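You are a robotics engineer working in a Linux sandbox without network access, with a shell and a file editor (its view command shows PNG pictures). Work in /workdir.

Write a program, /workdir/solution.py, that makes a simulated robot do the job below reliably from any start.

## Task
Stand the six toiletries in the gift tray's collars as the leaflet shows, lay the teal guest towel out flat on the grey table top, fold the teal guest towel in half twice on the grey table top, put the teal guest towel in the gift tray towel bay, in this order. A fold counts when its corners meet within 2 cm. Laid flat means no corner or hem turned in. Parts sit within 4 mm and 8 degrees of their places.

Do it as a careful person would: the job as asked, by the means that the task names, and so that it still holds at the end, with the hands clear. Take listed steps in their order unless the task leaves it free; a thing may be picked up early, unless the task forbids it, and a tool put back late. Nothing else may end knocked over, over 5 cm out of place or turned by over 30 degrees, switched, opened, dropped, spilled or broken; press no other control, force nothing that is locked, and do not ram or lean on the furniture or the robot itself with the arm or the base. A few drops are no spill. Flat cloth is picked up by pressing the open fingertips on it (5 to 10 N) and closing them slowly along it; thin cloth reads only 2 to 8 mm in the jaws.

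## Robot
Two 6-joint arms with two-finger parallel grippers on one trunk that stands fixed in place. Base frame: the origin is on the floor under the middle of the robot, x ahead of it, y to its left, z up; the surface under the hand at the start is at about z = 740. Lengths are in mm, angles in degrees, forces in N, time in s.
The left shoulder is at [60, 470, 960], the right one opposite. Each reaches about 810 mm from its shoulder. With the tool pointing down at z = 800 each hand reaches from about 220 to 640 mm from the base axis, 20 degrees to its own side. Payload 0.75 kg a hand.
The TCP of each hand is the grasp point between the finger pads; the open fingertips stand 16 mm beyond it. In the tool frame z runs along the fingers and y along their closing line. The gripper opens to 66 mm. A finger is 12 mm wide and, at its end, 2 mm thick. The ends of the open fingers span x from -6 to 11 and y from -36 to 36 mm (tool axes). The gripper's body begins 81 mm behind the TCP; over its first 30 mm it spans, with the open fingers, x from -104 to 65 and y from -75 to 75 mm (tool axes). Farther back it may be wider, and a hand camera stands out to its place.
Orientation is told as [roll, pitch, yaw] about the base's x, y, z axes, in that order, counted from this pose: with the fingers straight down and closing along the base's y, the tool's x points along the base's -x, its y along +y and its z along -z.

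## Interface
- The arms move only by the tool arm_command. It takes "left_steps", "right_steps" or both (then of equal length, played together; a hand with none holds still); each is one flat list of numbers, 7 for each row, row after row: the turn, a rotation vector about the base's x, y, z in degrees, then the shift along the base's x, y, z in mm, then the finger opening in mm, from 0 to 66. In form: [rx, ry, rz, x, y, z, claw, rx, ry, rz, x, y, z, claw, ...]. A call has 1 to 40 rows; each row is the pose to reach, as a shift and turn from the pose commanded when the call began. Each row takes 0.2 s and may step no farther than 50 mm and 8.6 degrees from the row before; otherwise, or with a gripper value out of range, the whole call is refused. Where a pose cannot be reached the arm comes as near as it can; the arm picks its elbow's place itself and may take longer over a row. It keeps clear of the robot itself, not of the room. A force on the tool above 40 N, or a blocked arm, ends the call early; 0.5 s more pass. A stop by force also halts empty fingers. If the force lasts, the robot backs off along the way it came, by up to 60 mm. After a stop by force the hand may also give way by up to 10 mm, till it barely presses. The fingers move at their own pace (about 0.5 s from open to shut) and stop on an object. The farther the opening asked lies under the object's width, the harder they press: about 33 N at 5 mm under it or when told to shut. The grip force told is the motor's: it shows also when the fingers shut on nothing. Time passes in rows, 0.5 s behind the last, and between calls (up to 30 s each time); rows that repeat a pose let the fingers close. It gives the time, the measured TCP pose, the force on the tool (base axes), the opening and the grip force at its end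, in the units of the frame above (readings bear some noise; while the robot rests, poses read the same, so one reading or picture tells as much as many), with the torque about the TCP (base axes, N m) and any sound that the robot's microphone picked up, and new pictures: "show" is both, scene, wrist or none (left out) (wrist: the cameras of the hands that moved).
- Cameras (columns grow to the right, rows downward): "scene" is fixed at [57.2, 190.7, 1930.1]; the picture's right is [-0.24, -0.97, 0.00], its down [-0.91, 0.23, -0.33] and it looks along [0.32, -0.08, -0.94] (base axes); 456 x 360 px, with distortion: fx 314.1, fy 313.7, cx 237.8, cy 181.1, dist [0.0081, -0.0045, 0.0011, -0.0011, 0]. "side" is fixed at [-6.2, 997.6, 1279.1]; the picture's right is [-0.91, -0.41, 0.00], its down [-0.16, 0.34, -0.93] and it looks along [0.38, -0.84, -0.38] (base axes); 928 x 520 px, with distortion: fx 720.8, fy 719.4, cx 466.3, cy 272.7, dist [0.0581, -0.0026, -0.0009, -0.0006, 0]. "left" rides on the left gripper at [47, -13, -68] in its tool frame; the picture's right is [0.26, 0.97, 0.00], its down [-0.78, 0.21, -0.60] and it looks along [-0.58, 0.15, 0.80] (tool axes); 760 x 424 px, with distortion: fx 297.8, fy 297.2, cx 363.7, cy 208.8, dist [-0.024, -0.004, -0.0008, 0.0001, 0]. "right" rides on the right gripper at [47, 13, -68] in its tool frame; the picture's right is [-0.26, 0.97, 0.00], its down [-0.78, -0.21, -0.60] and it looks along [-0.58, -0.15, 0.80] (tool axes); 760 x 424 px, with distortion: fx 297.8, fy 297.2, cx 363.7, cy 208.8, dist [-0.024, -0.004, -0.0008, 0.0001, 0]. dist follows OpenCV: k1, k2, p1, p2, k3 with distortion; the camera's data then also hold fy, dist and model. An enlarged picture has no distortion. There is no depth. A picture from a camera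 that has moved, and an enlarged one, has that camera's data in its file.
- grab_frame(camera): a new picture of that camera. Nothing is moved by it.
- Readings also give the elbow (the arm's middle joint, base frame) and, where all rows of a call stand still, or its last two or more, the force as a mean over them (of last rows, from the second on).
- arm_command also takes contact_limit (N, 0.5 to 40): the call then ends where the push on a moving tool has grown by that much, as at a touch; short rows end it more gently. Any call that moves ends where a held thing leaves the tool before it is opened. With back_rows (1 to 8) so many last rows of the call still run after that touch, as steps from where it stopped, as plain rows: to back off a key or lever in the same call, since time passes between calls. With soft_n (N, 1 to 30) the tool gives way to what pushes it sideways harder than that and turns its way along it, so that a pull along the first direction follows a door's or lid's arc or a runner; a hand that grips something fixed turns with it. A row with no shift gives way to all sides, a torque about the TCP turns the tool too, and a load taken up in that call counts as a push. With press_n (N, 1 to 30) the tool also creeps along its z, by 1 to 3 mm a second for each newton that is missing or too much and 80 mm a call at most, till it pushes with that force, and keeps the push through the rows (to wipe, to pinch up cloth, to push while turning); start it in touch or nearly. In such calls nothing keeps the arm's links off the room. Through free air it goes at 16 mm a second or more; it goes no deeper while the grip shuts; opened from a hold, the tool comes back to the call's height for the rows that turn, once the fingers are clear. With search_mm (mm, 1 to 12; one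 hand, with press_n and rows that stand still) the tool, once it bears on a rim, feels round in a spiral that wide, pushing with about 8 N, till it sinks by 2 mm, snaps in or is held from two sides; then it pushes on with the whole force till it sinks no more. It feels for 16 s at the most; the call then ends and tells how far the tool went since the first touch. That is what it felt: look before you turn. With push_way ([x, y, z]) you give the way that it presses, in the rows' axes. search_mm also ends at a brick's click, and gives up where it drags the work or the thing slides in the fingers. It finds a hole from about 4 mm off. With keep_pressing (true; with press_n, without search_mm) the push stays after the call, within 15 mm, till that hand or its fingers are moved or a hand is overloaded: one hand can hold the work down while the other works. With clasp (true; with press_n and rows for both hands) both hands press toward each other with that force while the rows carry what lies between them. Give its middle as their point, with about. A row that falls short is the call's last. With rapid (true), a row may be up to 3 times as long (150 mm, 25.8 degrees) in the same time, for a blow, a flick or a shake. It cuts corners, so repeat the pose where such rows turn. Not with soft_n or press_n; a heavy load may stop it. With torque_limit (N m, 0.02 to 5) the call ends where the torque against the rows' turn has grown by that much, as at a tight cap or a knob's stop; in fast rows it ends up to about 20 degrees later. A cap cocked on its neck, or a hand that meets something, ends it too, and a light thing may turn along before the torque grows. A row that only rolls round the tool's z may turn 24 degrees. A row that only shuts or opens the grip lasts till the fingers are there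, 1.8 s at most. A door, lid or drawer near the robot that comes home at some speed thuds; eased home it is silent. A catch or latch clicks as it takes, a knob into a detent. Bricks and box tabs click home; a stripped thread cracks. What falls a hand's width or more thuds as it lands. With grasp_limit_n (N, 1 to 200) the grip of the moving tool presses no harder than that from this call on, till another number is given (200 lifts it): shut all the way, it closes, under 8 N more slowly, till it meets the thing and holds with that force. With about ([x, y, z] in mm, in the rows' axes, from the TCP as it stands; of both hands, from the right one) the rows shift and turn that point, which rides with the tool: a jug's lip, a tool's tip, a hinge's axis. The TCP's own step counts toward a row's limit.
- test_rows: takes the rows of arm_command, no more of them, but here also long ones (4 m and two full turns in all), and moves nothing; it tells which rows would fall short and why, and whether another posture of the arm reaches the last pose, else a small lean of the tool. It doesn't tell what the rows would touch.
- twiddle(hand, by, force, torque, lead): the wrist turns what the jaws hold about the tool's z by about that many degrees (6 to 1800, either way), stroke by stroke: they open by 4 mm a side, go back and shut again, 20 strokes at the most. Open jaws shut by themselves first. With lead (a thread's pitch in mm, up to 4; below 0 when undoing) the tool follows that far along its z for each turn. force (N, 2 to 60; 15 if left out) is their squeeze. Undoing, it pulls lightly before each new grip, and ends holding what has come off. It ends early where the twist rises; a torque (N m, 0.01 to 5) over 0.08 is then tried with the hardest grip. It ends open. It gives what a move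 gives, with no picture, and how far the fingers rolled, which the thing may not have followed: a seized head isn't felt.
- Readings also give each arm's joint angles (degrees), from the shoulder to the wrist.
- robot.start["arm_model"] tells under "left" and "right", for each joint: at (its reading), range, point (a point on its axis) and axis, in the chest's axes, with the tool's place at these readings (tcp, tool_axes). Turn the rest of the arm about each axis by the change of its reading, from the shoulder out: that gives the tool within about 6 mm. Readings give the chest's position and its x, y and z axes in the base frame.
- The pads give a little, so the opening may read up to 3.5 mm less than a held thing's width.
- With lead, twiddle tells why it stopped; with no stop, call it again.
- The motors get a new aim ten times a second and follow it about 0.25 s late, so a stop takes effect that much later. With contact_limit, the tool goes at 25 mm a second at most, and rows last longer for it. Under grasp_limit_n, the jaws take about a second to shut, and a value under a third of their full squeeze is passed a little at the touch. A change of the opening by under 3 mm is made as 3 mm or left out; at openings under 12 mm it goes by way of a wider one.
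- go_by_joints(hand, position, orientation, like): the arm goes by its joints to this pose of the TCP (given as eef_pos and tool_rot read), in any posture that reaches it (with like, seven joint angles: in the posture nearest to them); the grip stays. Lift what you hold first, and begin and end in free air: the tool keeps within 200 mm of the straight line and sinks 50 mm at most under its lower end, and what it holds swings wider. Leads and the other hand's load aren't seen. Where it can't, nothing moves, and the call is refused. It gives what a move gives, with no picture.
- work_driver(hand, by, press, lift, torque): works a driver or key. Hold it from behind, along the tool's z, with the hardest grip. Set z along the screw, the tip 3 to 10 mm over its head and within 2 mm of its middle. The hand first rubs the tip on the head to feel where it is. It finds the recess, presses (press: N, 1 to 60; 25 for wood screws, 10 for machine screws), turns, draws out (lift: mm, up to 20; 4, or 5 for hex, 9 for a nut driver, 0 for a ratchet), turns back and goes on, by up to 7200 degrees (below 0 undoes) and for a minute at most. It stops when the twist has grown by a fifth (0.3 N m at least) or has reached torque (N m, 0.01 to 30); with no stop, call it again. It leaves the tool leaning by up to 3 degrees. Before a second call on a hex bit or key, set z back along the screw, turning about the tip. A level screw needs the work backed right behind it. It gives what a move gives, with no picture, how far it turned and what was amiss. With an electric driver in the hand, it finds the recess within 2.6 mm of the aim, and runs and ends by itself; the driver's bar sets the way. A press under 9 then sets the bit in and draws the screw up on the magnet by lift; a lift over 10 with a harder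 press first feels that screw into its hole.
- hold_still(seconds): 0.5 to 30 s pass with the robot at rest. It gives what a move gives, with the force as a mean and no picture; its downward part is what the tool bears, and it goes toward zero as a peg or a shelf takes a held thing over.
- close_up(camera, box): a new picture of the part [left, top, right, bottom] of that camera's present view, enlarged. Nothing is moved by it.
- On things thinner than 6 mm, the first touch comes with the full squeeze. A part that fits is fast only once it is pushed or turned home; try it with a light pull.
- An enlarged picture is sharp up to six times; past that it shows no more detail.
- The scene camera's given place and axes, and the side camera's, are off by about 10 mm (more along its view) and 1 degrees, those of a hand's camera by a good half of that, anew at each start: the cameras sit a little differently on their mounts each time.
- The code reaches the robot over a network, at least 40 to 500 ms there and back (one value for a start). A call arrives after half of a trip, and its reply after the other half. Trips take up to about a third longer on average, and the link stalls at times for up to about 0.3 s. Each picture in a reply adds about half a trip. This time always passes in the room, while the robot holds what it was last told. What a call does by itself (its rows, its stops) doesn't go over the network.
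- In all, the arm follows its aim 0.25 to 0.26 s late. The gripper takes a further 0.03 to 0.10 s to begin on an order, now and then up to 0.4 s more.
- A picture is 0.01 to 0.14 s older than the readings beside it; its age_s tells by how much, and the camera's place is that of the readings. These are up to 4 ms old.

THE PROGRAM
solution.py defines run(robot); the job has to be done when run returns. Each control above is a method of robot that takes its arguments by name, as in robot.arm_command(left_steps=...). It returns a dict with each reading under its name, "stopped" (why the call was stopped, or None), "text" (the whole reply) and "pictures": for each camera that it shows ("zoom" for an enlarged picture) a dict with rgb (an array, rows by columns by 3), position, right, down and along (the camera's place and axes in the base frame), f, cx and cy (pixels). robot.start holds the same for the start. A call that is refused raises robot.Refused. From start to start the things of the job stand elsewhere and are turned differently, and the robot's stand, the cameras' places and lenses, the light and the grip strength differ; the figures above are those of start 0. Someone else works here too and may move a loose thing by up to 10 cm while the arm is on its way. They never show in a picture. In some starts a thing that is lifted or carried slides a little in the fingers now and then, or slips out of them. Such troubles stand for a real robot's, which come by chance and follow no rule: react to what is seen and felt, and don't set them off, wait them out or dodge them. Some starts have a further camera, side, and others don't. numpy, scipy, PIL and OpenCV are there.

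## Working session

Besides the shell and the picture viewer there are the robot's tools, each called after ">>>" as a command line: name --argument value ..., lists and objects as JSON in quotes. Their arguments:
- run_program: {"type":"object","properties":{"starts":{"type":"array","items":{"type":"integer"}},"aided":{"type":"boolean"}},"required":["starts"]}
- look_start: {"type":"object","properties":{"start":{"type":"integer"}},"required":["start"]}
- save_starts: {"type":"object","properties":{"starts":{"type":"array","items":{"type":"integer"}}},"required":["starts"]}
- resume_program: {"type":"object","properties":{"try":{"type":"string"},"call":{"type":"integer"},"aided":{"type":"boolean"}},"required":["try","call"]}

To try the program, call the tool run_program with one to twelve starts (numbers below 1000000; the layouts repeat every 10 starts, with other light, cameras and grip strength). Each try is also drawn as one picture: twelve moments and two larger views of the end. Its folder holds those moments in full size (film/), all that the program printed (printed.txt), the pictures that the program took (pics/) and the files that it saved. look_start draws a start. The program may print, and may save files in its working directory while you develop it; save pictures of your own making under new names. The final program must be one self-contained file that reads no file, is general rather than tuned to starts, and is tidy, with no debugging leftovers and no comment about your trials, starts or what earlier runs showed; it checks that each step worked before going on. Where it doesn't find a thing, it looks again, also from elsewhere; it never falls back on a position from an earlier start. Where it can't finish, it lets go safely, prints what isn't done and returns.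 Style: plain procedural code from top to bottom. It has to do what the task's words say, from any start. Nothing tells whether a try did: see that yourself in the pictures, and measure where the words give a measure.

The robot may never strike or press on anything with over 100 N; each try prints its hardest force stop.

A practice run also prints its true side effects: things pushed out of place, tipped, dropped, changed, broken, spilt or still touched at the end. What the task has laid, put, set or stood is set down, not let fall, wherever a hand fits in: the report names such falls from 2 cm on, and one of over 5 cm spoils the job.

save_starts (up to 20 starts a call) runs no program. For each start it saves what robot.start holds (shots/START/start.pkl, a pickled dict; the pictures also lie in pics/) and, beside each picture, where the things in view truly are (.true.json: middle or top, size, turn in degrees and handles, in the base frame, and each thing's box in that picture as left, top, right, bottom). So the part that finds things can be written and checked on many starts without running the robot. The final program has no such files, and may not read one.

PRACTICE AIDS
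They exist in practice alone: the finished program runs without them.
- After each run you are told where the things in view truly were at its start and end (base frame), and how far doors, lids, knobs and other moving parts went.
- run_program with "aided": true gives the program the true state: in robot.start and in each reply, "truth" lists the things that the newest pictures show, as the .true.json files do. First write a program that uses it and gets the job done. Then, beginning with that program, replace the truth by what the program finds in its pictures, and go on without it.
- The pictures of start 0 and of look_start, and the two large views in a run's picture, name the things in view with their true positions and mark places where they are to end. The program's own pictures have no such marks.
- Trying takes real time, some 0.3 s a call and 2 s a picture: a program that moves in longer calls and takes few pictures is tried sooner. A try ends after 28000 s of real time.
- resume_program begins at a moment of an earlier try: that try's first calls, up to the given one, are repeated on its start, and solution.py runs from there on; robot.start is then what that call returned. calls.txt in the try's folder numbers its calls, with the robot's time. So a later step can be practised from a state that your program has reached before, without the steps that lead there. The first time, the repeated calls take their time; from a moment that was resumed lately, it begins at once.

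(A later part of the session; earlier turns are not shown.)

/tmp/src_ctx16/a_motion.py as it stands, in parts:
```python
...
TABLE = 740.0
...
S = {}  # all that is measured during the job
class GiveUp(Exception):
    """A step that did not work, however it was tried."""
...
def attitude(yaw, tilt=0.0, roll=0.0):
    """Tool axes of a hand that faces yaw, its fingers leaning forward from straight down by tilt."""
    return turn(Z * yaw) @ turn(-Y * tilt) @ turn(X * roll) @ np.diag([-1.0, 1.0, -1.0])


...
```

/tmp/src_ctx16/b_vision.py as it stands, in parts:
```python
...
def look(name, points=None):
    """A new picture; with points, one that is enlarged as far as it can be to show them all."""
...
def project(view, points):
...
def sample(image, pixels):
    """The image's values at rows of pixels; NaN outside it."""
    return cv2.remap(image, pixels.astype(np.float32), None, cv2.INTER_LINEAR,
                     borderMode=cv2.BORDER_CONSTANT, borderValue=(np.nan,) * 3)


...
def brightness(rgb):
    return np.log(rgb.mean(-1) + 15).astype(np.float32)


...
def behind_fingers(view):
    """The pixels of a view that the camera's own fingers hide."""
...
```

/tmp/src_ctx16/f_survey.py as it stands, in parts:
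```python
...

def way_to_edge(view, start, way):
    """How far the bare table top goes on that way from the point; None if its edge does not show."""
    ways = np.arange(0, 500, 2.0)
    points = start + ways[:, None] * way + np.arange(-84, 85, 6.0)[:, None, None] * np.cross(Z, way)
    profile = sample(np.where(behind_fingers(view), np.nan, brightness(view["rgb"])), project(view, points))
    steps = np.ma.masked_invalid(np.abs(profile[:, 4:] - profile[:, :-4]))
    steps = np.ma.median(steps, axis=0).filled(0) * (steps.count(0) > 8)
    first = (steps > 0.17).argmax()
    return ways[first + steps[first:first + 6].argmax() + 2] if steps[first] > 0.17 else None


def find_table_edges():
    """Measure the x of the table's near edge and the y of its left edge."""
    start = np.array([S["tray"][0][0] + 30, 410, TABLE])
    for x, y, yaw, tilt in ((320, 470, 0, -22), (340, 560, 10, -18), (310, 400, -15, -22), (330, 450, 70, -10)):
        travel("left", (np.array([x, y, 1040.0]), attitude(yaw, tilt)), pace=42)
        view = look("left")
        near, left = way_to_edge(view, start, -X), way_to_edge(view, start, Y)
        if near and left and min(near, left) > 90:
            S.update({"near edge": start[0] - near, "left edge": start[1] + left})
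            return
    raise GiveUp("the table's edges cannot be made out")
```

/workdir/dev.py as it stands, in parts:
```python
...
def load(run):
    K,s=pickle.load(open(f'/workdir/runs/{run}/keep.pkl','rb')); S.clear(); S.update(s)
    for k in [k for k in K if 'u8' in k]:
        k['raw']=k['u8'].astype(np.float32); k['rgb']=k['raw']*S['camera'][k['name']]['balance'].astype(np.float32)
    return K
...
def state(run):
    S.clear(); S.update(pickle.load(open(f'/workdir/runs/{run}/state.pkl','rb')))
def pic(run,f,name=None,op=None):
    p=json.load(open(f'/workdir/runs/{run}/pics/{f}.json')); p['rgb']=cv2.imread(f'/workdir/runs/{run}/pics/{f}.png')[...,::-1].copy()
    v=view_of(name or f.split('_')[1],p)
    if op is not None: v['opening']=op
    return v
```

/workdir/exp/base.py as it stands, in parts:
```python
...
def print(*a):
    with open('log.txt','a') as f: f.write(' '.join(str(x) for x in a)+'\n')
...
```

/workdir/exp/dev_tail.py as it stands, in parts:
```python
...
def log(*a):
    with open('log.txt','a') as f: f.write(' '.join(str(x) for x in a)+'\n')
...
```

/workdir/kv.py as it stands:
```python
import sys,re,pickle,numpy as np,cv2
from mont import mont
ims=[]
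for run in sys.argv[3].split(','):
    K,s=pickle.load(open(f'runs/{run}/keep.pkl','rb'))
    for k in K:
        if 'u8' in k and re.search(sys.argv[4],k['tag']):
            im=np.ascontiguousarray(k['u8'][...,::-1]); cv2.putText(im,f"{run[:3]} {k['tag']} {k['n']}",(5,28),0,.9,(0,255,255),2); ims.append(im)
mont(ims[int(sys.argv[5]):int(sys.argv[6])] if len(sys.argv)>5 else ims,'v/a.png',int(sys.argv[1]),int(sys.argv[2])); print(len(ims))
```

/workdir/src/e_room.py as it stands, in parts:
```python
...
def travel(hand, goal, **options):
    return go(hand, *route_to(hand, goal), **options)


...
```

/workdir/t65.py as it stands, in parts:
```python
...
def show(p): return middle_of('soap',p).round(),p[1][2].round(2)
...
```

View /workdir/v/a.png

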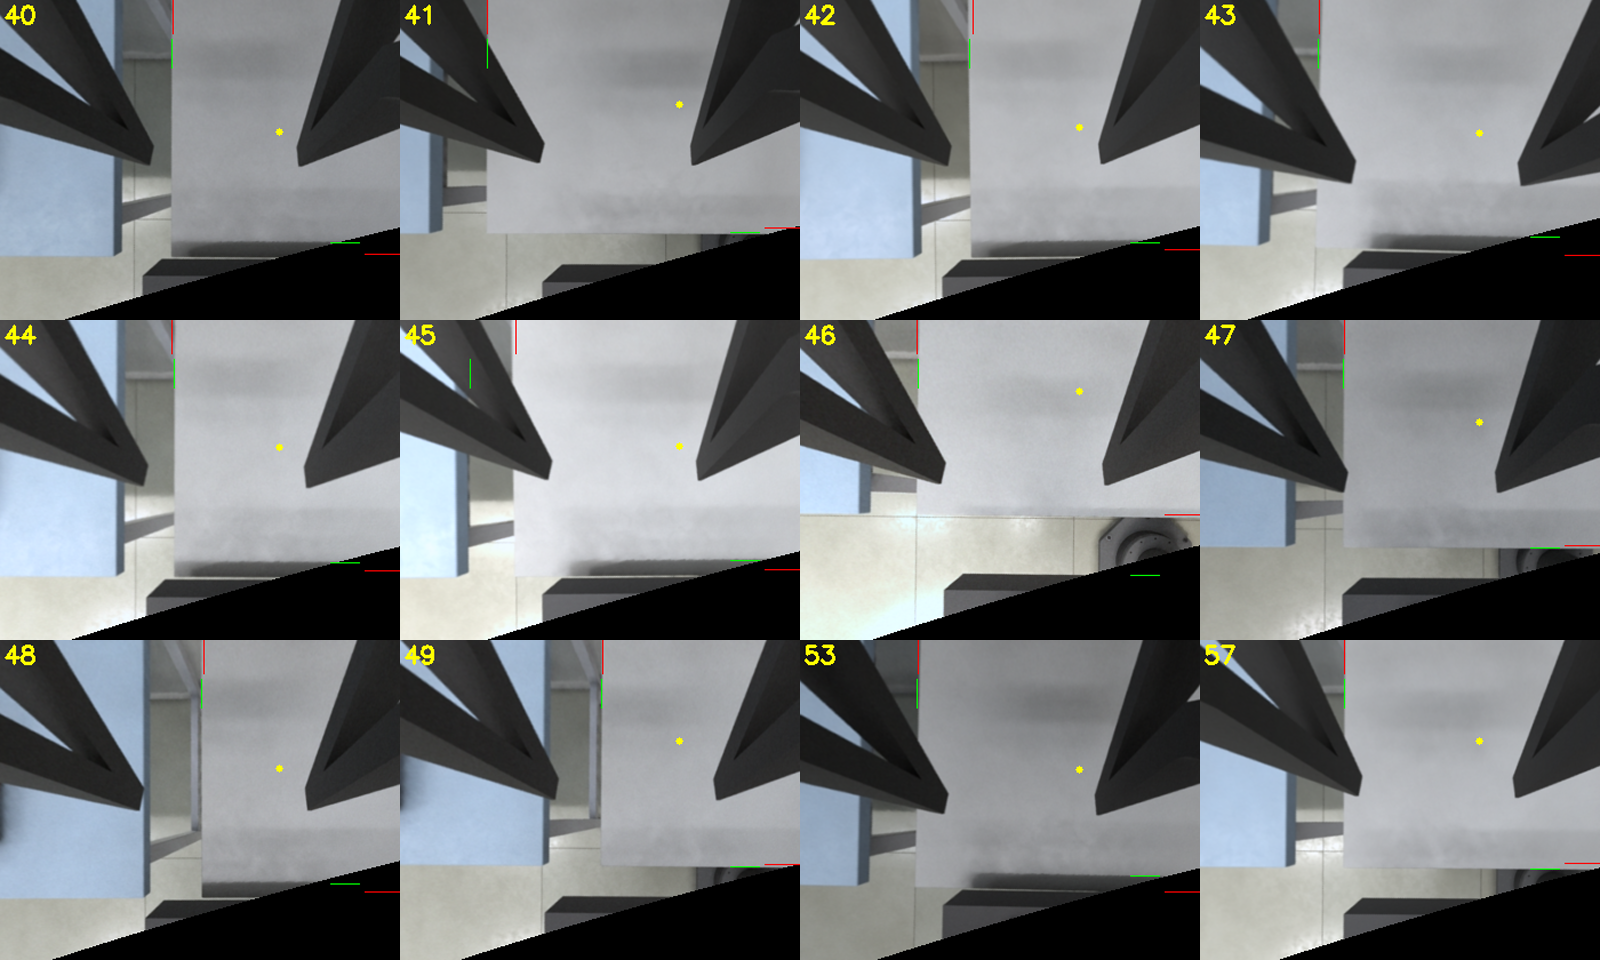

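```bash
cd /workdir; python3 - <<'E'
import re
s=open('src/f_survey.py').read()
i=s.index('def way_to_edge')
s=s[:i]+'''def way_to_edge(view, start, way):
    """How far the bare table top keeps its brightness and its hue that way from the point; None if its edge does not show."""
    ways = np.arange(0, 500, 2.0)
    points = start + ways[:, None] * way + np.arange(-150, 151, 6.0)[:, None, None] * np.cross(Z, way)
    rgb, steps = np.where(behind_fingers(view)[..., None], np.nan, view["rgb"]), 0
    for image, least in ((brightness(rgb), 0.17), (brightness(rgb) - brightness(rgb[..., 2:]), 0.022)):
        profile = sample(image, project(view, points))
        changes = np.ma.masked_invalid(profile[:, 4:] - profile[:, :-4])
        steps = np.maximum(steps, np.abs(np.ma.median(changes, axis=0).filled(0)) * (changes.count(0) > 8) / least)
    first = (steps > 1).argmax()
    return ways[first + steps[first:first + 6].argmax() + 2] if steps[first] > 1 else None


def find_table_edges():
    """Measure the x of the table's near edge and the y of its left edge; of two sightings the nearer one counts."""
    start, nears, lefts = np.array([S["tray"][0][0] + 30, 410, TABLE]), [], []
    for x, y, yaw, tilt in ((320, 470, 0, -22), (340, 560, 10, -18), (310, 400, -15, -22), (330, 450, 70, -10)):
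        travel("left", (np.array([x, y, 1040.0]), attitude(yaw, tilt)), pace=42)
        view = look("left")
        for found, way in ((nears, -X), (lefts, Y)):
            found += [distance for distance in [way_to_edge(view, start, way)] if distance and distance > 90]
        if min(len(nears), len(lefts)) > 1:
            break
    if not nears or not lefts:
        raise GiveUp("the table's edges cannot be made out")
    S.update({"near edge": start[0] - min(nears), "left edge": start[1] + min(lefts)})
'''
open('src/f_survey.py','w').write(s)
E
cat > t68.py <<'E'
exec(open('dev.py').read())
V=pickle.load(open('v/edgeviews.pkl','rb'))
for run,f in V.items():
    state(run); v=pic(run,f,op=66); t=S['tray'][0]; start=np.array([t[0]+30,410,TABLE])
    out=[]
    for way,tr_ in ((-X,215),(Y,t[1]+1007-410)):
        ways = np.arange(0, 500, 2.0)
        points = start + ways[:, None] * way + np.arange(-150, 151, 6.0)[:, None, None] * np.cross(Z, way)
        rgb=np.where(behind_fingers(v)[..., None], np.nan, v["rgb"])
        for image, least in ((brightness(rgb), 0.17), (brightness(rgb) - brightness(rgb[..., 2:]), 0.022)):
            profile = sample(image, project(v, points)); ch=np.ma.masked_invalid(profile[:, 4:] - profile[:, :-4]); st=np.abs(np.ma.median(ch,axis=0).filled(0))*(ch.count(0)>8)/least
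            k=int(tr_/2); out.append((round(st[:k-20].max(),2),round(st[k-10:k+8].max(),2)))
    print(run,'near',start[0]-way_to_edge(v,start,-X),round(t[0]-185),'left',410+way_to_edge(v,start,Y),round(t[1]+1007),out)
E
python3 t68.py
```

```text
076_start40 near 195.36511542343533 174 left 600.0 597 [(np.float32(0.18), np.float32(5.87)), (np.float32(0.08), np.float32(1.79)), (np.float32(0.05), np.float32(2.56)), (np.float32(0.08), np.float32(1.28))]
076_start41 near 212.17178099161515 221 left 748.0 747 [(np.float32(0.23), np.float32(2.0)), (np.float32(0.07), np.float32(1.59)), (np.float32(0.05), np.float32(3.2)), (np.float32(0.05), np.float32(1.58))]
076_start42 near 195.66256955627745 183 left 602.0 597 [(np.float32(0.2), np.float32(4.31)), (np.float32(0.05), np.float32(1.68)), (np.float32(0.04), np.float32(2.68)), (np.float32(0.04), np.float32(2.44))]
076_start43 near 205.7441441384379 173 left 692.0 691 [(np.float32(0.94), np.float32(5.94)), (np.float32(0.14), np.float32(1.32)), (np.float32(0.04), np.float32(1.13)), (np.float32(0.04), np.float32(0.6))]
076_start44 near 194.48031923067254 181 left 594.0 599 [(np.float32(0.2), np.float32(5.06)), (np.float32(0.08), np.float32(1.3)), (np.float32(0.05), np.float32(2.25)), (np.float32(0.06), np.float32(1.69))]
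076_start45 near 198.20959228179862 183 left 700.0 697 [(np.float32(0.18), np.float32(5.15)), (np.float32(0.05), np.float32(1.83)), (np.float32(0.04), np.float32(2.79)), (np.float32(0.04), np.float32(1.58))]
076_start46 near 276.1044942633785 279 left 692.0 694 [(np.float32(0.15), np.float32(0.93)), (np.float32(0.1), np.float32(2.5)), (np.float32(0.05), np.float32(2.01)), (np.float32(0.08), np.float32(1.4))]
076_start47 near 220.4563607033528 225 left 648.0 647 [(np.float32(0.34), np.float32(1.16)), (np.float32(0.08), np.float32(2.03)), (np.float32(0.04), np.float32(2.1)), (np.float32(0.06), np.float32(1.55))]
076_start48 near 194.0449797101832 179 left 546.0 542 [(np.float32(0.3), np.float32(6.31)), (np.float32(0.07), np.float32(1.07)), (np.float32(0.03), np.float32(2.33)), (np.float32(0.05), np.float32(2.23))]
076_start49 near 222.136945946335 227 left 546.0 545 [(np.float32(0.2), np.float32(1.52)), (np.float32(0.09), np.float32(1.73)), (np.float32(0.03), np.float32(2.82)), (np.float32(0.05), np.float32(2.61))]
076_start53 near 207.77771554968308 179 left 694.0 692 [(np.float32(0.23), np.float32(2.91)), (np.float32(0.06), np.float32(1.01)), (np.float32(0.05), np.float32(2.6)), (np.float32(0.05), np.float32(0.62))]
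076_start57 near 219.86541749246345 229 left 646.0 647 [(np.float32(0.24), np.float32(1.56)), (np.float32(0.05), np.float32(1.74)), (np.float32(0.03), np.float32(2.36)), (np.float32(0.03), np.float32(0.47))]
```

```bash
cd /workdir; sed -i 's/brightness(rgb\[..., 2:\]), 0.022)/brightness(rgb[..., 2:]), 0.012)/' src/f_survey.py; for s in 40 41 48; do echo == $s; grep -E "^RES|pinch-mid|FOLDED" runs/076_start$s/log.txt | cut -c1-230; done; python3 kv.py 3 620 076_start40,076_start41,076_start48 'corner'
```

```text
== 40
RES0 461 2597 1.0 [[226, 274, 743], [230, -84, 744], [522, -84, 744], [520, 272, 745]]
   pinch-mid [('l', array([  8.8, -27.3])), ('r', array([-3.6, 26.7]))]
RESULT take_crease True 474 2678
RESH 1 left [119. 107.] -12.0 true (-14, [-115.0, 101.0]) 55 4.2
RESH 1 right [121. 125.] 4.0 true (11, [-114.0, 125.0]) 45 4.3
RESULT fold_once True 481 2773
FOLDED 1 True [ 8.1 10.4] 1.02 0.93 1
RES1 far-near [-12.  -1.] [-1.  0.] z [743. 743. 751. 751.]
   pinch-mid [('l', array([-51.8,  -3.2]))]
RESULT take_crease True 497 2840
RESH 2 left [135. 134.] -1.0 true (2, 0, [[59, -127, 11], [60, -129, 3], [64, 131, 3], [52, 131, 11]]) 59 8.4
REShang spread 38.6 ABCD [[12, -16, 63], [-4, -11, 45], [0, 10, 44], [-8, 17, 51]] [378.0, 628.0] [('l', [335.0, 640.0, 949.0], 8.4)]
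RESlaid spread 23.0 ABCD [[12, -12, 3], [-2, 4, 6], [-2, 8, 12], [-8, 0, 23]] [380.0, 242.0] [('l', [340.0, 81.0, 755.0], 8.0)]
RESULT fold_again True 507 3002
FOLDED 2 True [ 6.7 16.4] 1.06 0.93 10
RES2 spread 23.0 ABCD [[12, -12, 3], [-2, 4, 6], [-2, 8, 12], [-8, 0, 23]] [380.0, 242.0] []
RESdown spread 23.0 ABCD [[12, -12, 3], [-2, 4, 6], [-2, 8, 12], [-8, 0, 23]] [380.0, 242.0] [('r', [337.0, 69.0, 748.0], 62.5)]
RESrolled spread 22.8 ABCD [[12, -11, 3], [-3, 4, 6], [-2, 7, 12], [-7, -1, 23]] [378.0, 246.0] [('r', [342.0, 91.0, 748.0], 25.5)]
RESscooped spread 22.8 ABCD [[12, -10, 3], [-3, 4, 6], [-2, 8, 12], [-8, -2, 24]] [376.0, 254.0] [('r', [344.0, 104.0, 746.0], 10.0)]
RESULT scoop True 533 3114
RESlaid spread 22.5 ABCD [[8, -11, 9], [-1, 7, 12], [0, 10, 19], [-8, -5, 30]] [391.0, -324.0] [('r', [324.0, -473.0, 759.0], 9.3)]
RESULT put_in True 538 3212
RESULT lies_in_bay True 541 3220
RES3 spread 22.8 ABCD [[8, -11, 9], [0, 7, 12], [0, 10, 19], [-8, -5, 30]] [390.0, -324.0] []
== 41
RES0 466 2204 0.99 [[228, 321, 745], [228, -36, 747], [515, -39, 745], [522, 315, 743]]
   pinch-mid [('l', array([ -7.8, -24.5])), ('r', array([-3.4, 29.1]))]
RESULT take_crease True 480 2299
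RESH 1 left [119. 122.] 3.0 true (16, [-107.0, 123.0]) 54 4.8
RESH 1 right [126. 129.] 3.0 true (9, [-117.0, 126.0]) 44 5.1
RESULT fold_once True 487 2407
FOLDED 1 True [7.8 7.4] 1.02 0.95 -1
RES1 far-near [7. 2.] [3. 1.] z [743. 743. 753. 749.]
   pinch-mid [('l', array([-62.6,   3.7]))]
RESULT take_crease True 505 2492
RESH 2 left [147. 132.] -15.0 true (-13, -26, [[68, -138, 13], [66, -150, 3], [70, 122, 3], [77, 123, 9]]) 58 8.7
RESreleased spread 262.3 ABCD [[-2, -122, 13], [-6, -133, 3], [0, 127, 3], [8, 129, 9]] [542.0, 142.0] [('l', [478.0, 124.0, 816.0], 42.4)]
RESdragged spread 360.5 ABCD [[-6, -171, 13], [-8, -183, 3], [4, 176, 3], [10, 177, 9]] [546.0, 199.0] [('l', [483.0, 376.0, 789.0], 14.3)]
RESULT fold_again False 518 2593
FOLDED 1 True [ 7.3 12.5] 1.03 0.94 -2
RES1 far-near [7. 1.] [ 3. 12.] z [743. 743. 753. 749.]
   pinch-mid [('l', array([-67.3,   2.4]))]
RESULT take_crease True 535 2669
RESH 2 left [136. 133.] -3.0 true (2, -11, [[75, -127, 12], [73, -139, 3], [77, 121, 3], [84, 122, 9]]) 59 8.4
REShang spread 46.8 ABCD [[-4, -24, 56], [-6, 1, 42], [0, 2, 58], [9, 21, 65]] [462.0, 805.0] [('l', [385.0, 791.0, 945.0], 8.4)]
RESlaid spread 31.1 ABCD [[-4, -1, 3], [-8, 14, 11], [0, -3, 13], [13, -9, 18]] [455.0, 212.0] [('l', [381.0, 62.0, 750.0], 8.2)]
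RESULT fold_again True 545 2834
FOLDED 2 True [16.3 13. ] 1.09 0.92 -3
RES2 spread 30.4 ABCD [[-4, -2, 3], [-8, 13, 11], [0, -3, 13], [13, -9, 18]] [453.0, 225.0] []
RESdown spread 30.4 ABCD [[-4, -2, 3], [-8, 13, 11], [0, -3, 13], [13, -9, 18]] [453.0, 225.0] [('r', [389.0, 67.0, 751.0], 62.4)]
RESrolled spread 30.4 ABCD [[-4, -2, 3], [-8, 13, 11], [0, -3, 13], [14, -8, 18]] [452.0, 231.0] [('r', [401.0, 86.0, 751.0], 24.2)]
RESscooped spread 34.7 ABCD [[-5, -1, 3], [-10, 14, 11], [0, -2, 13], [15, -10, 18]] [451.0, 239.0] [('r', [404.0, 99.0, 749.0], 9.1)]
RESULT scoop True 571 2931
RESlaid spread 37.4 ABCD [[-5, 6, 9], [-7, 14, 19], [-2, -4, 19], [14, -16, 23]] [428.0, -178.0] [('r', [371.0, -325.0, 758.0], 8.7)]
RESULT put_in True 575 3004
RESULT lies_in_bay True 578 3012
RES3 spread 37.4 ABCD [[-5, 5, 9], [-7, 15, 18], [-2, -4, 19], [14, -16, 23]] [428.0, -178.0] []
== 48
RES0 396 1670 1.0 [[223, 277, 743], [227, -74, 743], [519, -73, 743], [515, 286, 743]]
   pinch-mid [('l', array([  1.3, -29.1])), ('r', array([ 7.7, 30.9]))]
RESULT take_crease True 410 1800
RESH 1 left [120. 123.] 3.0 true (0, [-114.0, 115.0]) 56 3.8
RESH 1 right [128. 127.] -1.0 true (-13, [-127.0, 115.0]) 48 3.8
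RESULT fold_once True 417 1940
FOLDED 1 True [4.8 7. ] 0.98 0.93 -1
RES1 far-near [6. 3.] [6. 3.] z [743. 743. 746. 748.]
   pinch-mid [('l', array([-51.2,   4. ]))]
RESULT take_crease True 435 2024
RESH 2 left [150. 137.] -13.0 true (-10, -19, [[56, -141, 8], [52, -148, 3], [60, 127, 3], [66, 129, 8]]) 60 9.1
RESreleased spread 262.6 ABCD [[-4, -125, 8], [-8, -132, 3], [4, 128, 3], [9, 130, 8]] [533.0, 144.0] [('l', [480.0, 125.0, 819.0], 41.6)]
RESdragged spread 362.1 ABCD [[-9, -174, 8], [-14, -182, 3], [9, 176, 3], [14, 179, 8]] [537.0, 193.0] [('l', [485.0, 374.0, 790.0], 13.6)]
RESULT fold_again False 448 2109
FOLDED 1 True [ 5.  10.6] 1.01 0.95 -3
RES1 far-near [5. 3.] [5. 8.] z [743. 743. 748. 748.]
   pinch-mid [('l', array([-54.6,   3.3]))]
RESULT take_crease True 465 2188
RESH 2 left [142. 136.] -6.0 true (2, -12, [[58, -130, 8], [55, -141, 3], [72, 121, 3], [77, 123, 8]]) 62 8.0
REShang spread 29.7 ABCD [[-7, -12, 57], [-5, -5, 41], [2, 3, 61], [9, 13, 66]] [413.0, 608.0] [('l', [343.0, 592.0, 949.0], 8.0)]
RESlaid spread 30.0 ABCD [[-1, -2, 3], [-8, 14, 8], [0, -3, 14], [10, -10, 20]] [398.0, 236.0] [('l', [341.0, 78.0, 753.0], 8.0)]
RESULT fold_again True 474 2365
FOLDED 2 True [ 5.8 17.4] 1.07 0.94 -2
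RES2 spread 29.8 ABCD [[-1, -2, 3], [-9, 14, 8], [0, -2, 14], [10, -9, 19]] [396.0, 245.0] []
RESdown spread 29.8 ABCD [[-1, -2, 3], [-9, 14, 8], [0, -2, 14], [10, -9, 20]] [396.0, 245.0] [('r', [347.0, 77.0, 751.0], 62.3)]
RESrolled spread 29.8 ABCD [[-1, -2, 3], [-9, 14, 8], [0, -3, 14], [10, -9, 20]] [396.0, 248.0] [('r', [355.0, 97.0, 751.0], 24.8)]
RESscooped spread 30.4 ABCD [[-1, -2, 3], [-10, 13, 8], [1, -3, 14], [11, -9, 19]] [395.0, 257.0] [('r', [360.0, 112.0, 751.0], 8.8)]
RESULT scoop True 502 2481
RESlaid spread 34.1 ABCD [[-1, 5, 10], [-9, 16, 16], [0, -8, 21], [9, -13, 26]] [379.0, -378.0] [('r', [330.0, -528.0, 759.0], 8.4)]
RESULT put_in True 507 2587
RESULT lies_in_bay True 510 2597
RES3 spread 34.5 ABCD [[-1, 4, 10], [-8, 16, 16], [0, -8, 21], [9, -14, 26]] [379.0, -378.0] []
9
```

View /workdir/v/a.png

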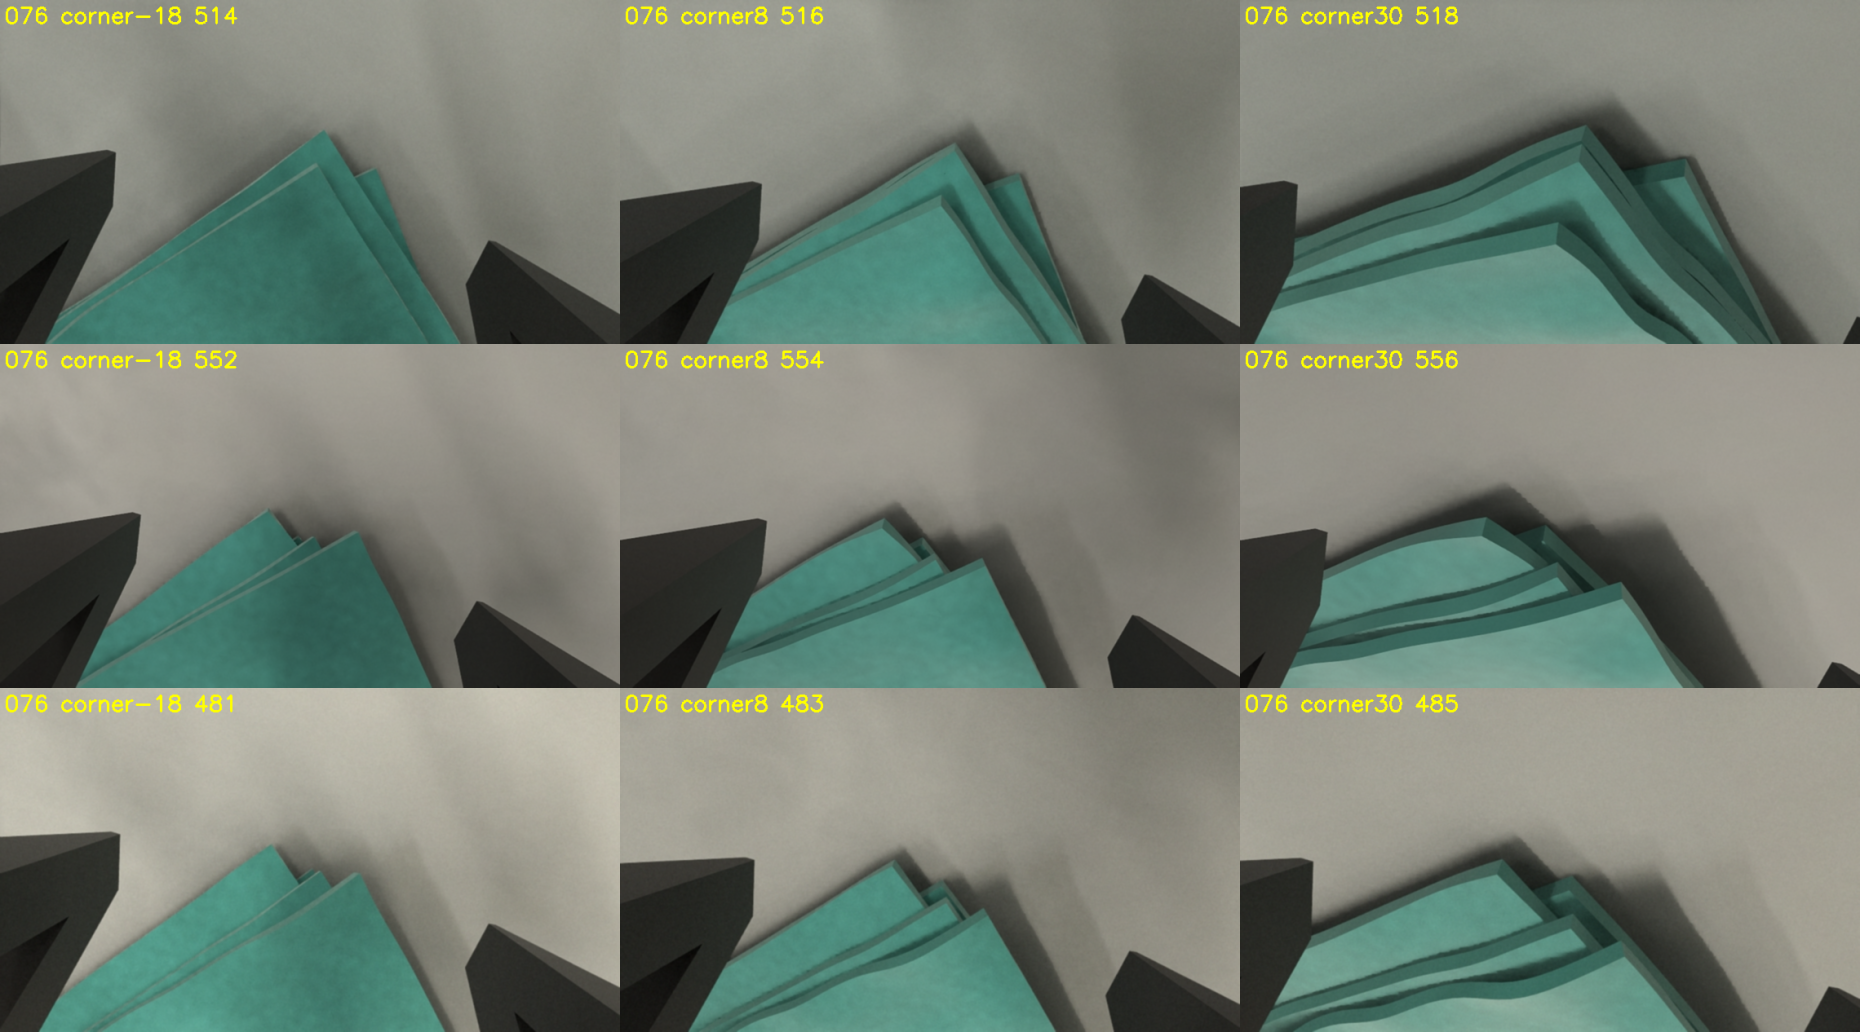

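```bash
cd /workdir; cat > t69.py <<'E'
import re,glob,sys
for r in sorted(sum([glob.glob('runs/%s_*'%a) for a in sys.argv[1:]],[])):
    try: L=open(r+'/log.txt').read().splitlines()
    except: continue
    out=[];t=0;t0=None;real=0
    for l in L:
        m=re.match(r'#\d+ t=(\d+) real=(\d+)',l)
        if m: t,real=int(m[1]),int(m[2])
        if l.startswith('===== flatten'): t0=t; r0=real; out.append('[')
        if t0 is None: continue
        if l.startswith('SHOW') and 'open' in l: out.append(re.search(r'open ([\d.]+|None)',l)[1].lstrip('0'))
        if l.startswith('   hold'): out.append('H' if l.count("('")==2 else 'p')
        if l.startswith('   hang'): out.append('h')
        if l.startswith('RES0'): out.append('] %ds/%d'%(t-t0,real-r0)); t0=None
    if out: print(r[5:],' '.join(out),'' if t0 is None else '... %ds/%d'%(t-t0,real-r0))
E
python3 t69.py 076 06? 07[0-5] 05? | cut -c1-220
```

```text
050_start8 [ .23 p h p .56 H .96 H 1.0 H 1.0 H 1.0 H .99 ... 699s/605
051_start0 [ .25 p h p h p .49 H .73 p h p h p .48 H .37 p h p .51 H .51 p h p .57 H .88 H 1.0 ] 565s/1697 [ .26 p h h h h h h .24 p h h h h h h .2 p h p h p .54 H .49 p h p h p .55 H .47 p h p .54 H .76 H .93 H .97 H .9
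051_start1 [ .22 p h p h p .59 H .93 H 1.0 ] 200s/566 [ .26 p h h h h p h p .57 p h p h p .45 H .94 H .99 H .99 H 1.0 ] 449s/1312 [ .51 p h p h p .55 H .26 p h .27 p h p .53 H .88 H .93 H 1.0 H .98 ] 448s/1079 
051_start3 [ .23 p h p h p .5 p h p .49 H .84 H .78 H .83 H .84 H .76 p h .76 H .77 H .93 H .91 H .99 H .99 ] 736s/1732 [ .27 p h p h p .58 p h p h p h p .41 p h p h p .53 H h p h p .53 H .73 H .92 H .98 ] 662s/1680 
051_start4 [ .23 p h p h p .56 H .71 p h p h p h p .44 p h p .52 p h p .5 H .98 H 1.0 ] 538s/1565 [ .27 p h p h p .53 H .78 H .79 p h p .47 H .49 H .49 p h p .49 H .5 p h p .56 H .93 H 1.0 ] 628s/1591 [ .27 p h p h p .33
051_start5 [ .24 p h p h p .57 H .84 H .99 ] 200s/499 [ .26 p h p h p .49 H .71 p h p .52 H .41 p h p h p .5 H .48 p h p .57 H .76 H .8 p h p h p h p .59 H .57 p h p h p .52 H .62 p h .62 p h p .55 H .55 H .74 H .88 H .8
051_start6 [ .22 p h p h p .41 p h p .5 H .74 H .94 H .89 H .88 H .9 p h p .56 H .69 H .79 p h p h p .55 H .44 p h p h p .56 H .91 H .99 ] 905s/2458 [ .27 p h h h h h h .22 p h p .52 H .93 H .88 H .98 H .93 H 1.0 ] 401s/
051_start7 [ .27 p h p h p .53 H .95 H 1.0 ] 222s/595 [ .28 p h p h p h h .24 p h p h p h p .61 H .88 H .99 ] 409s/1154 [ .71 H .97 H .97 H 1.0 ] 156s/325 [ .27 p h p h p .48 p h p .51 H .89 H .94 H 1.0 ] 361s/937 
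051_start8 [ .23 p h p h p .46 H .4 p h p h p .54 H .76 H .82 H .86 H .95 H .97 p .97 H 1.0 H .99 ] 606s/1623 [ .54 p h p h p .48 H .68 p h p .56 H .97 H 1.0 ] 336s/882 [ .29 p h p h p .51 H .51 H .51 H .51 H .51 H .64 p
051_start9 [ .23 p h p h p .54 H .81 p h p h p .54 H .65 p h p h p h p .43 p h p h p .55 H .78 H .89 H .81 H .79 H .96 p h p .56 H .93 H 1.0 H 1.0 ] 1007s/2584 [ .27 p h h h h p h p .54 H .88 H 1.0 ] 235s/598 
052_start10 [ .25 p h p h p .49 H .36 p h p h p .54 H .48 p h h p .55 H 1.0 ] 479s/1445 [ .23 p h p h p h p .53 p h p .58 H .65 p h .66 p h p h p ... 453s/1306
052_start11 [ .22 p h p h p .55 H .99 ] 163s/495 [ .25 p h p h p .29 p h p h p h p .55 H .75 p h p h p h p .5 p h p .53 H .83 p h p h p .52 p h p ... 780s/2290
052_start12 [ .26 p h p .53 H .53 H .53 H .53 H .84 p h p .57 p h p .55 H h p .52 H .96 H 1.0 ] 559s/1506 [ .54 p h p h p .62 p h p .57 H .96 H .92 H 1.0 ] 348s/872 [ .54 p h p h p .55 H ... 193s/571
052_start13 [ .23 p h p h p .52 H .96 H .93 H .99 H 1.0 ] 292s/850 [ .98 ] 7s/6 [ .51 p h p .57 H .52 p h p h p .51 H .77 p h .76 p h p .51 H .65 p h p h p h p h p .54 p h p .51 H .97 H ... 737s/2111
052_start16 [ .22 p h p h p .56 H .94 H .98 H .99 ] 249s/750 [ .34 p .34 p .34 p h h p .6 p h p .54 H .96 H 1.0 ] 322s/727 [ .62 p h .6 p h p .51 p h p .51 p h p .53 p h p ... 370s/900
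052_start17 [ .23 p h p h p h p .51 H h p h p .53 H .91 H .94 H .95 H 1.0 ] 516s/1550 [ .23 p h h h h h p h p .75 H .83 H 1.0 ] 299s/823 
052_start18 [ .23 p h p h p .53 p h p h p .55 H h p .56 H h p .52 H .99 ] 469s/1504 [ .26 p h h h h h h .29 p h p h p h p .53 H h p .58 H h p h p ... 469s/1356
052_start22 [ .26 p h p .44 H .37 p h p .59 H .91 H .99 ] 312s/916 [ .54 p h p h p h p .51 p h p .53 H .84 H .97 H 1.0 ] 409s/1101 
052_start24 [ .23 p h p h p .54 H h p h p .56 H .98 ] 288s/960 [ .52 p h p h p h p h p .51 p h p .51 H .83 H .87 H .96 H 1.0 ] 454s/1111 [ .53 p h p h p .57 H .58 H 1.0 ] 209s/590 
052_start29 [ .23 p h p h p .56 H .78 H h p .53 H .96 H 1.0 ] 376s/1151 
070_start11 [ .99 ] 8s/9 
073_start14 [ .23 p h p h p h .23 p h h h h h h .22 p .22 p .22 p h h h h h h .22 p .22 p .22 p .22 p .22 p .22 p .22 p .22 p .22 p h h h h h h .28 p h h h p .56 H .92 H .93 H .99 ] 916s/2678 
073_start32 [ .26 p h p .5 H .97 H 1.0 ] 176s/518 
073_start33 [ .23 p h p .65 H .99 ] 124s/338 
073_start34 [ .23 p h p h p .56 H .56 p .56 p h p .45 H .73 p h p h p h p .54 H .91 H .82 H .83 p h .88 H 1.0 ] 729s/2218 
073_start35 [ .24 p h p h p .55 H .97 H 1.0 ] 188s/549 
073_start36 [ .22 p h p h p .54 H .99 H 1.0 ] 212s/699 [ .27 p h p h p h p .56 H .96 H 1.0 ] 206s/641 [ .52 p h h .22 p h p h p .49 p h p .54 p h p .55 H .55 H h p h p .54 H .96 H 1.0 ] 589s/1545 [ ... 0s/0
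073_start37 [ .23 p h p h p .43 p h p .48 H .75 H .81 p .81 H .86 H .96 H 1.0 ] 458s/1445 [ .51 p .5 p h p .62 H .97 H 1.0 ] 203s/539 [ .51 p .51 p .51 p h p .62 H .96 H 1.0 ] 216s/593 [ .5 p .51 p h p h p .55 H .99 ] 17
073_start38 [ .23 p h p .61 H 1.0 ] 139s/416 [ .53 p h .23 p h p h p h p .48 H .78 p h p .56 H .57 p h p .49 H .77 p h p h p .49 H .67 p h p .61 H .98 ] 876s/2583 
073_start39 [ .23 p h p h p .56 H .94 H .91 H 1.0 ] 272s/789 
076_start40 [ .25 p h p h p h p .47 H .88 H 1.0 ] 299s/1685 
076_start41 [ .22 p h p h p .53 p h p .54 H .97 H .99 ] 283s/1347 
076_start42 [ .26 p h p .62 H .98 H .95 H .96 H .96 H .97 p h p .53 H h p ... 439s/1998
076_start43 [ .23 p h p .42 p h .43 p h p .61 H .96 H .91 H h p ... 382s/1666
076_start44 [ .23 p h p h p .35 p h p h p .5 H .76 H h p h p h p ... 446s/2482
076_start45 [ .24 p h p h p .55 H h p .65 p h p .49 H ... 325s/1728
076_start46 [ .22 p h p h p .55 H .87 H .89 H .89 H .89 H .89 p h .86 H ... 385s/1565
076_start47 [ .23 p h p .62 H .82 H .87 H .88 H .92 H ... 374s/1705
076_start48 [ .23 p h p .54 H .95 H 1.0 ] 186s/824 
076_start49 [ .23 p h p h p .4 H .33 p h p h p .37 p h p ... 389s/2075
076_start53 [ .23 p h p h p .51 H .81 p h p .52 H .77 p h p .51 H ... 389s/1896
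076_start57 [ .23 p h p h p .44 H .85 p h p .51 H .42 p h p ... 371s/1941
```

```bash
cd /workdir; ls runs | tail -42 | tr '\n' ' '; echo; for r in runs/06[3-9]_* runs/07[0-5]_*; do grep -E "^RES(1|2|3|H 2|H 1)" $r/log.txt 2>/dev/null | cut -c1-150 | sed "s/^/${r:5:3}.${r: -2} /"; done | tail -90
```

```text
057_start11 058_start11 059_start11 060_start11 061_start11 062_start11 063_start11 064_start11 065_start11 066_start11 067_start11 068_start11 069_start11 070_start11 071_start11 072_start11 073_start14 073_start15 073_start30 073_start31 073_start32 073_start33 073_start34 073_start35 073_start36 073_start37 073_start38 073_start39 074_start11 075_start11 076_start40 076_start41 076_start42 076_start43 076_start44 076_start45 076_start46 076_start47 076_start48 076_start49 076_start53 076_start57 
070.11 RES1 far-near [2. 3.] [4. 6.] z [743. 743. 749. 749.]
070.11 RES2 spread 19.4 up [[2, -13, 3], [-6, 4, 5], [-2, 6, 10], [8, 3, 17]] [2, 1, 0, 3] []
070.11 RES3 spread 20.5 up [[0, -10, 9], [-6, 8, 13], [-2, 10, 18], [8, -8, 26]] [2, 1, 0, 3] []
071.11 RES1 far-near [1. 2.] [-1.  3.] z [743. 743. 750. 749.]
071.11 RES2 spread 17.7 ABCD [[2, -8, 3], [-2, 6, 8], [-6, 8, 14], [6, -6, 20]] [460.0, 226.0] []
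071.11 RES3 spread 24.6 ABCD [[1, -5, 9], [-3, 8, 15], [-5, 10, 20], [6, -12, 27]] [443.0, -176.0] []
072.11 RES1 far-near [1. 2.] [-1.  3.] z [743. 743. 750. 749.]
072.11 RES2 spread 21.6 ABCD [[-5, 7, 3], [-6, -1, 9], [13, -5, 13], [-3, -1, 19]] [337.0, 63.0] []
072.11 RES3 spread 21.6 ABCD [[-5, 7, 3], [-6, -1, 9], [13, -5, 13], [-3, -1, 19]] [337.0, 63.0] []
073.14 RES1 far-near [4. 4.] [-3.  1.] z [747. 749. 743. 743.]
073.14 RES2 spread 11.4 ABCD [[-2, -6, 3], [1, 5, 9], [1, 5, 15], [-1, -3, 19]] [232.0, 249.0] []
073.14 RES3 spread 17.0 ABCD [[-3, -2, 9], [1, 5, 15], [2, 7, 22], [1, -10, 26]] [254.0, -334.0] []
073.32 RES1 far-near [4. 1.] [5. 4.] z [743. 744. 756. 749.]
073.32 RES2 spread 19.2 ABCD [[4, -6, 3], [-4, 4, 9], [-7, 6, 16], [8, -6, 20]] [411.0, 238.0] []
073.32 RES3 spread 23.3 ABCD [[3, -4, 9], [-4, 6, 17], [-8, 8, 23], [8, -9, 25]] [397.0, -332.0] []
073.33 RES1 far-near [-6.  8.] [ 7. 10.] z [743. 743. 748. 748.]
073.33 RES2 spread 40.2 ABCD [[1, 2, 4], [-6, 21, 4], [-1, -7, 16], [7, -17, 20]] [397.0, 243.0] []
073.33 RES3 spread 42.4 ABCD [[1, 4, 10], [-5, 22, 12], [-2, -6, 22], [6, -19, 25]] [403.0, -228.0] []
073.34 RES1 far-near [-5. -8.] [ 6. -7.] z [751. 748. 743. 743.]
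073.34 RES2 spread 38.4 ABCD [[6, -7, 3], [13, 12, 3], [-1, 8, 7], [-17, -12, 14]] [231.0, 259.0] []
073.34 RES3 spread 45.8 ABCD [[8, -2, 9], [11, 14, 13], [-2, 12, 17], [-16, -24, 34]] [245.0, -328.0] []
073.35 RES1 far-near [-3.  8.] [-12.   7.] z [749. 753. 743. 743.]
073.35 RES2 spread 16.2 ABCD [[-4, -6, 3], [-4, 4, 14], [2, 9, 16], [8, -6, 23]] [232.0, 241.0] []
073.35 RES3 spread 18.1 ABCD [[-6, -1, 9], [-4, 4, 21], [4, 8, 23], [6, -10, 28]] [257.0, -230.0] []
073.36 RES1 far-near [ 5. -8.] [-23.  -6.] z [752. 743. 752. 751.]
073.36 RES1 far-near [ 5. -8.] [-23.  -6.] z [752. 743. 752. 751.]
073.36 RES2 spread 43.4 ABCD [[-17, 6, 3], [2, 8, 6], [-1, 6, 24], [17, -21, 16]] [463.0, 190.0] []
073.36 RES2 spread 43.4 ABCD [[-17, 6, 3], [2, 8, 6], [-1, 6, 24], [17, -21, 16]] [463.0, 190.0] []
073.36 RES2 spread 43.4 ABCD [[-17, 6, 3], [2, 8, 6], [-1, 6, 24], [17, -21, 16]] [463.0, 190.0] []
073.36 RES1 far-near [6. 2.] [-13.   2.] z [744. 746. 755. 750.]
073.36 RES1 far-near [6. 2.] [-13.   2.] z [744. 746. 755. 750.]
073.36 RES1 far-near [6. 2.] [-13.   2.] z [744. 746. 755. 750.]
073.36 RES1 far-near [ 1. -4.] [-18.  -2.] z [749. 744. 754. 754.]
073.36 RES1 far-near [ 1. -4.] [-18.  -2.] z [749. 744. 754. 754.]
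073.36 RES1 far-near [ 1. -4.] [-18.  -2.] z [749. 744. 754. 754.]
073.37 RES1 far-near [1. 3.] [8. 4.] z [743. 743. 753. 748.]
073.37 RES1 far-near [2. 3.] [9. 3.] z [744. 744. 753. 749.]
073.37 RES1 far-near [2. 3.] [9. 3.] z [744. 744. 753. 749.]
073.37 RES1 far-near [2. 3.] [9. 3.] z [744. 744. 753. 749.]
073.37 RES1 far-near [0. 3.] [5. 3.] z [743. 744. 755. 749.]
073.37 RES1 far-near [0. 3.] [5. 3.] z [743. 744. 755. 749.]
073.37 RES1 far-near [0. 3.] [5. 3.] z [743. 744. 755. 749.]
073.37 RES1 far-near [-18.  -7.] [-12.  -3.] z [743. 743. 757. 757.]
073.37 RES1 far-near [-18.  -7.] [-12.  -3.] z [743. 743. 757. 757.]
073.37 RES1 far-near [-18.  -7.] [-12.  -3.] z [743. 743. 757. 757.]
073.38 RES1 far-near [-12.  10.] [ 3. 10.] z [743. 743. 749. 747.]
073.38 RES1 far-near [-4.  1.] [-17.   3.] z [744. 743. 766. 749.]
073.39 RES1 far-near [ 6. -1.] [8. 3.] z [743. 744. 750. 748.]
073.39 RES2 spread 39.4 ABCD [[-4, 4, 3], [-8, 18, 4], [2, -8, 15], [12, -16, 20]] [446.0, 236.0] []
073.39 RES3 spread 38.5 ABCD [[-2, 5, 9], [-8, 19, 11], [0, -8, 21], [8, -16, 26]] [442.0, -382.0] []
074.11 RES1 far-near [1. 2.] [-1.  3.] z [743. 743. 750. 749.]
074.11 RES1 far-near [1. 3.] [-1.  3.] z [743. 743. 749. 749.]
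074.11 RES1 far-near [0. 4.] [-1.  5.] z [743. 743. 750. 749.]
075.11 RES1 far-near [1. 2.] [-1.  3.] z [743. 743. 750. 749.]
075.11 RESH 2 left [140. 146.] 6.0 true (6, -3, [[69, -137, 10], [71, -144, 3], [74, 138, 3], [75, 140, 9]]) 55 8.1
075.11 RES1 far-near [0. 1.] [-1.  7.] z [743. 743. 750. 749.]
075.11 RESH 2 left [130. 119.] -11.0 true (-12, -22, [[64, -125, 10], [66, -134, 3], [77, 112, 3], [77, 113, 9]]) 73 8.8
075.11 RES1 far-near [1. 1.] [-1.  9.] z [743. 743. 750. 749.]
```

```bash
cd /workdir; cat exp/u2.py; cat counter; grep -l counter exp/*.py; sed -n 1,24p exp/f2.py | head -12 | cut -c1-250; sed -n '/^def command/,/^def park/p' src/a_motion.py
```

```text
def run(robot):
    robot=Proxy(robot); resume(robot); spy_all(); PICS[0]=False; robot.t0-=1700
    S.update({'towel steps':2,'near edge':228.,'left edge':748.,'open side':X,'uneven':0})
    try:
        views=[look(h) for h in HANDS]; loop=outline_of(towel_map(views,TABLE+PLY,2.0),MAP_LOW,2.0); KEEP.append({})
        lies_folded(loop,1)
        good=EVEN[2]; EVEN[2]=(100,101)
        for trial in range(3):
            if fold_again(loop): break
            EVEN[2]=good
            side('after',((300,650),(-60,480),(TABLE,TABLE+30)))
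            loop=survey_towel(2)[1]
            if not lies_folded(loop,1): return
        loop=survey_towel(4)[1]; lies_folded(loop,2)
    except Exception: log(traceback.format_exc()); print('failed')
    finally: log('END',robot.n); dump(); save_state('state.pkl')
2exp/w10.py
exp/w11.py
exp/w12.py
import re
LIMIT=2600
class Late(Exception): pass
def elapsed(): return time.time()-S['robot'].t0
def CC(): return tc(False)[S['order']]
def spread():
    C=tc(False)[:,:2]; return round(float(np.linalg.norm(C[:,None]-C,axis=2).max()),1)
def plies(tag):
    C=CC(); o=S.get('ABCD',[0,1,2,3]); log('RES'+tag,'spread',spread(),'ABCD',(C[o]-at(C.mean(0),TABLE)).round().astype(int).tolist(),C.mean(0)[:2].round().tolist(),[(h[0],hand_pose(h)[0].round().tolist(),opening(h)) for h in HANDS if hand_pose(h)[0]
def wrapf(name,after=None,before=None):
    G=globals(); f=G[name]
    def w(*a,**k):
def command(**arguments):
    S["reply"] = S["robot"].arm_command(**arguments)
    return S["reply"]["stopped"]


def tcp_step(hand, q_from, q_to):
    """The turn and shift of a row that takes the joints from one reading to another."""
    (a, a_axes), (b, b_axes) = forward(hand, q_from), forward(hand, q_to)
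    return step_between((a - TIP * a_axes[:, 2], a_axes), (b - TIP * b_axes[:, 2], b_axes))


def within_reach(hand, pose):
    """The pose, drawn toward the shoulder if the arm is too short for it."""
    upper, fore, tool = S["arm"][hand]["links"]
    wrist = pose[0] - tool * pose[1][:, 2] - S["arm"][hand]["shoulder"]
    return pose[0] - unit(wrist) * max(0, length(wrist) - 0.989 * (upper + fore)), pose[1]


def joint_track(hand, poses, counts):
    """Joint readings along straight lines through the poses, and each joint's lag on the way."""
    q, lag, start = joints_now(hand), S["arm"][hand]["lag"], hand_pose(hand)
    track = []
    for pose, count in zip(poses, counts):
        step = step_between(start, pose)
        for i in range(1, count + 1):
            q_next = read_joints(hand, within_reach(hand, nudged(start, step * i / count)))
            moving = np.abs(q_next - q) > 0.04
            lag = np.where(moving, np.sign(q_next - q) * FRICTION_LAG, lag)
            q = np.where(moving, q_next, q)
            track.append((q_next, lag))
        start = pose
    return track


def eased(tracks, aims):
    """The tracks, with further rows wherever one would step farther than a row may."""
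    result = {hand: [] for hand in tracks}
    for i in range(len(next(iter(tracks.values())))):
        steps = [tcp_step(hand, aims[hand], sum(track[i])) for hand, track in tracks.items()]
        parts = 1 + int(max(max(length(step[:3]) / 8.2, length(step[3:]) / 48) for step in steps))
        for hand, track in tracks.items():
            q, lag = track[i]
            result[hand] += [(aim - lag, lag) for aim in np.linspace(aims[hand], q + lag, parts + 1)[1:]]
        aims = {hand: sum(track[i]) for hand, track in tracks.items()}
    return result


def move(paths, pace=32.0, rest=0, widen=0.0, **options):
    """Take each hand through its list of poses, all in step, at pace mm a row, leading the aim by the joints'
    friction, while the fingers part by widen mm a row. Returns why the move was stopped, or None."""
    spans = []
    for hand, poses in paths.items():
        steps = [step_between(a, b) for a, b in zip([hand_pose(hand)] + poses, poses)]
        spans.append([max(length(s[3:]) / pace, length(s[:3]) / min(6.0, 2 + pace / 5)) for s in steps])
    counts = np.maximum(np.ceil(np.max(spans, axis=0)), 1).astype(int)
    tracks = {hand: joint_track(hand, poses, counts) for hand, poses in paths.items()}
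    aims = {hand: joints_now(hand) + S["arm"][hand]["lag"] for hand in paths}
    tracks = eased({hand: track + track[-1:] * rest for hand, track in tracks.items()}, aims)
    for first in range(0, len(next(iter(tracks.values()))), 40):
        rows, before = {}, {hand: joints_now(hand) for hand in paths}
        for hand, track in tracks.items():
            rows[hand + "_steps"] = []
            for q, lag in track[first:first + 40]:
                S["arm"][hand]["claw"] = np.clip(S["arm"][hand]["claw"] + widen, 0, 66)
                rows[hand + "_steps"] += [float(v) for v in (*tcp_step(hand, aims[hand], q + lag), S["arm"][hand]["claw"])]
        stopped = command(**rows, **options)
        for hand, track in tracks.items():
            q, lag = track[first:first + 40][-1]
            aims[hand] = q + lag
            short = np.clip(q + lag - joints_now(hand), -FRICTION_LAG, FRICTION_LAG)
            far = np.abs(joints_now(hand) - before[hand]) > 0.15
            S["arm"][hand]["lag"] = np.zeros(6) if stopped else np.where(far, lag, short)
        if stopped:
            return stopped
    return None


def go(hand, *poses, **options):
    return move({hand: list(poses)}, **options)


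def settle(goals, within=1.5, tries=4):
    """Correct the hands until they rest that near their goals; height counts for less."""
    for _ in range(tries):
        off = {hand: [goal] for hand, goal in goals.items()
               if length((step_between(hand_pose(hand), goal) * [1, 1, 1, 1, 1, 0.4])) > within}
        if not off or move(off, pace=10):
            return


def shifted(hand, shift):
    point, axes = hand_pose(hand)
    return point + shift, axes


def set_claws(openings, rows=2, **options):
    """Take the fingers to these openings, evenly over that many rows."""
    steps = {}
    for hand, width in openings.items():
        widths = [*np.linspace(min(66, max(0, opening(hand))), width, rows)[1:], width]
        steps[hand + "_steps"] = [float(v) for w in widths for v in (0, 0, 0, 0, 0, 0, w)]
        S["arm"][hand]["claw"] = float(width)
    return command(**steps, **options)
```

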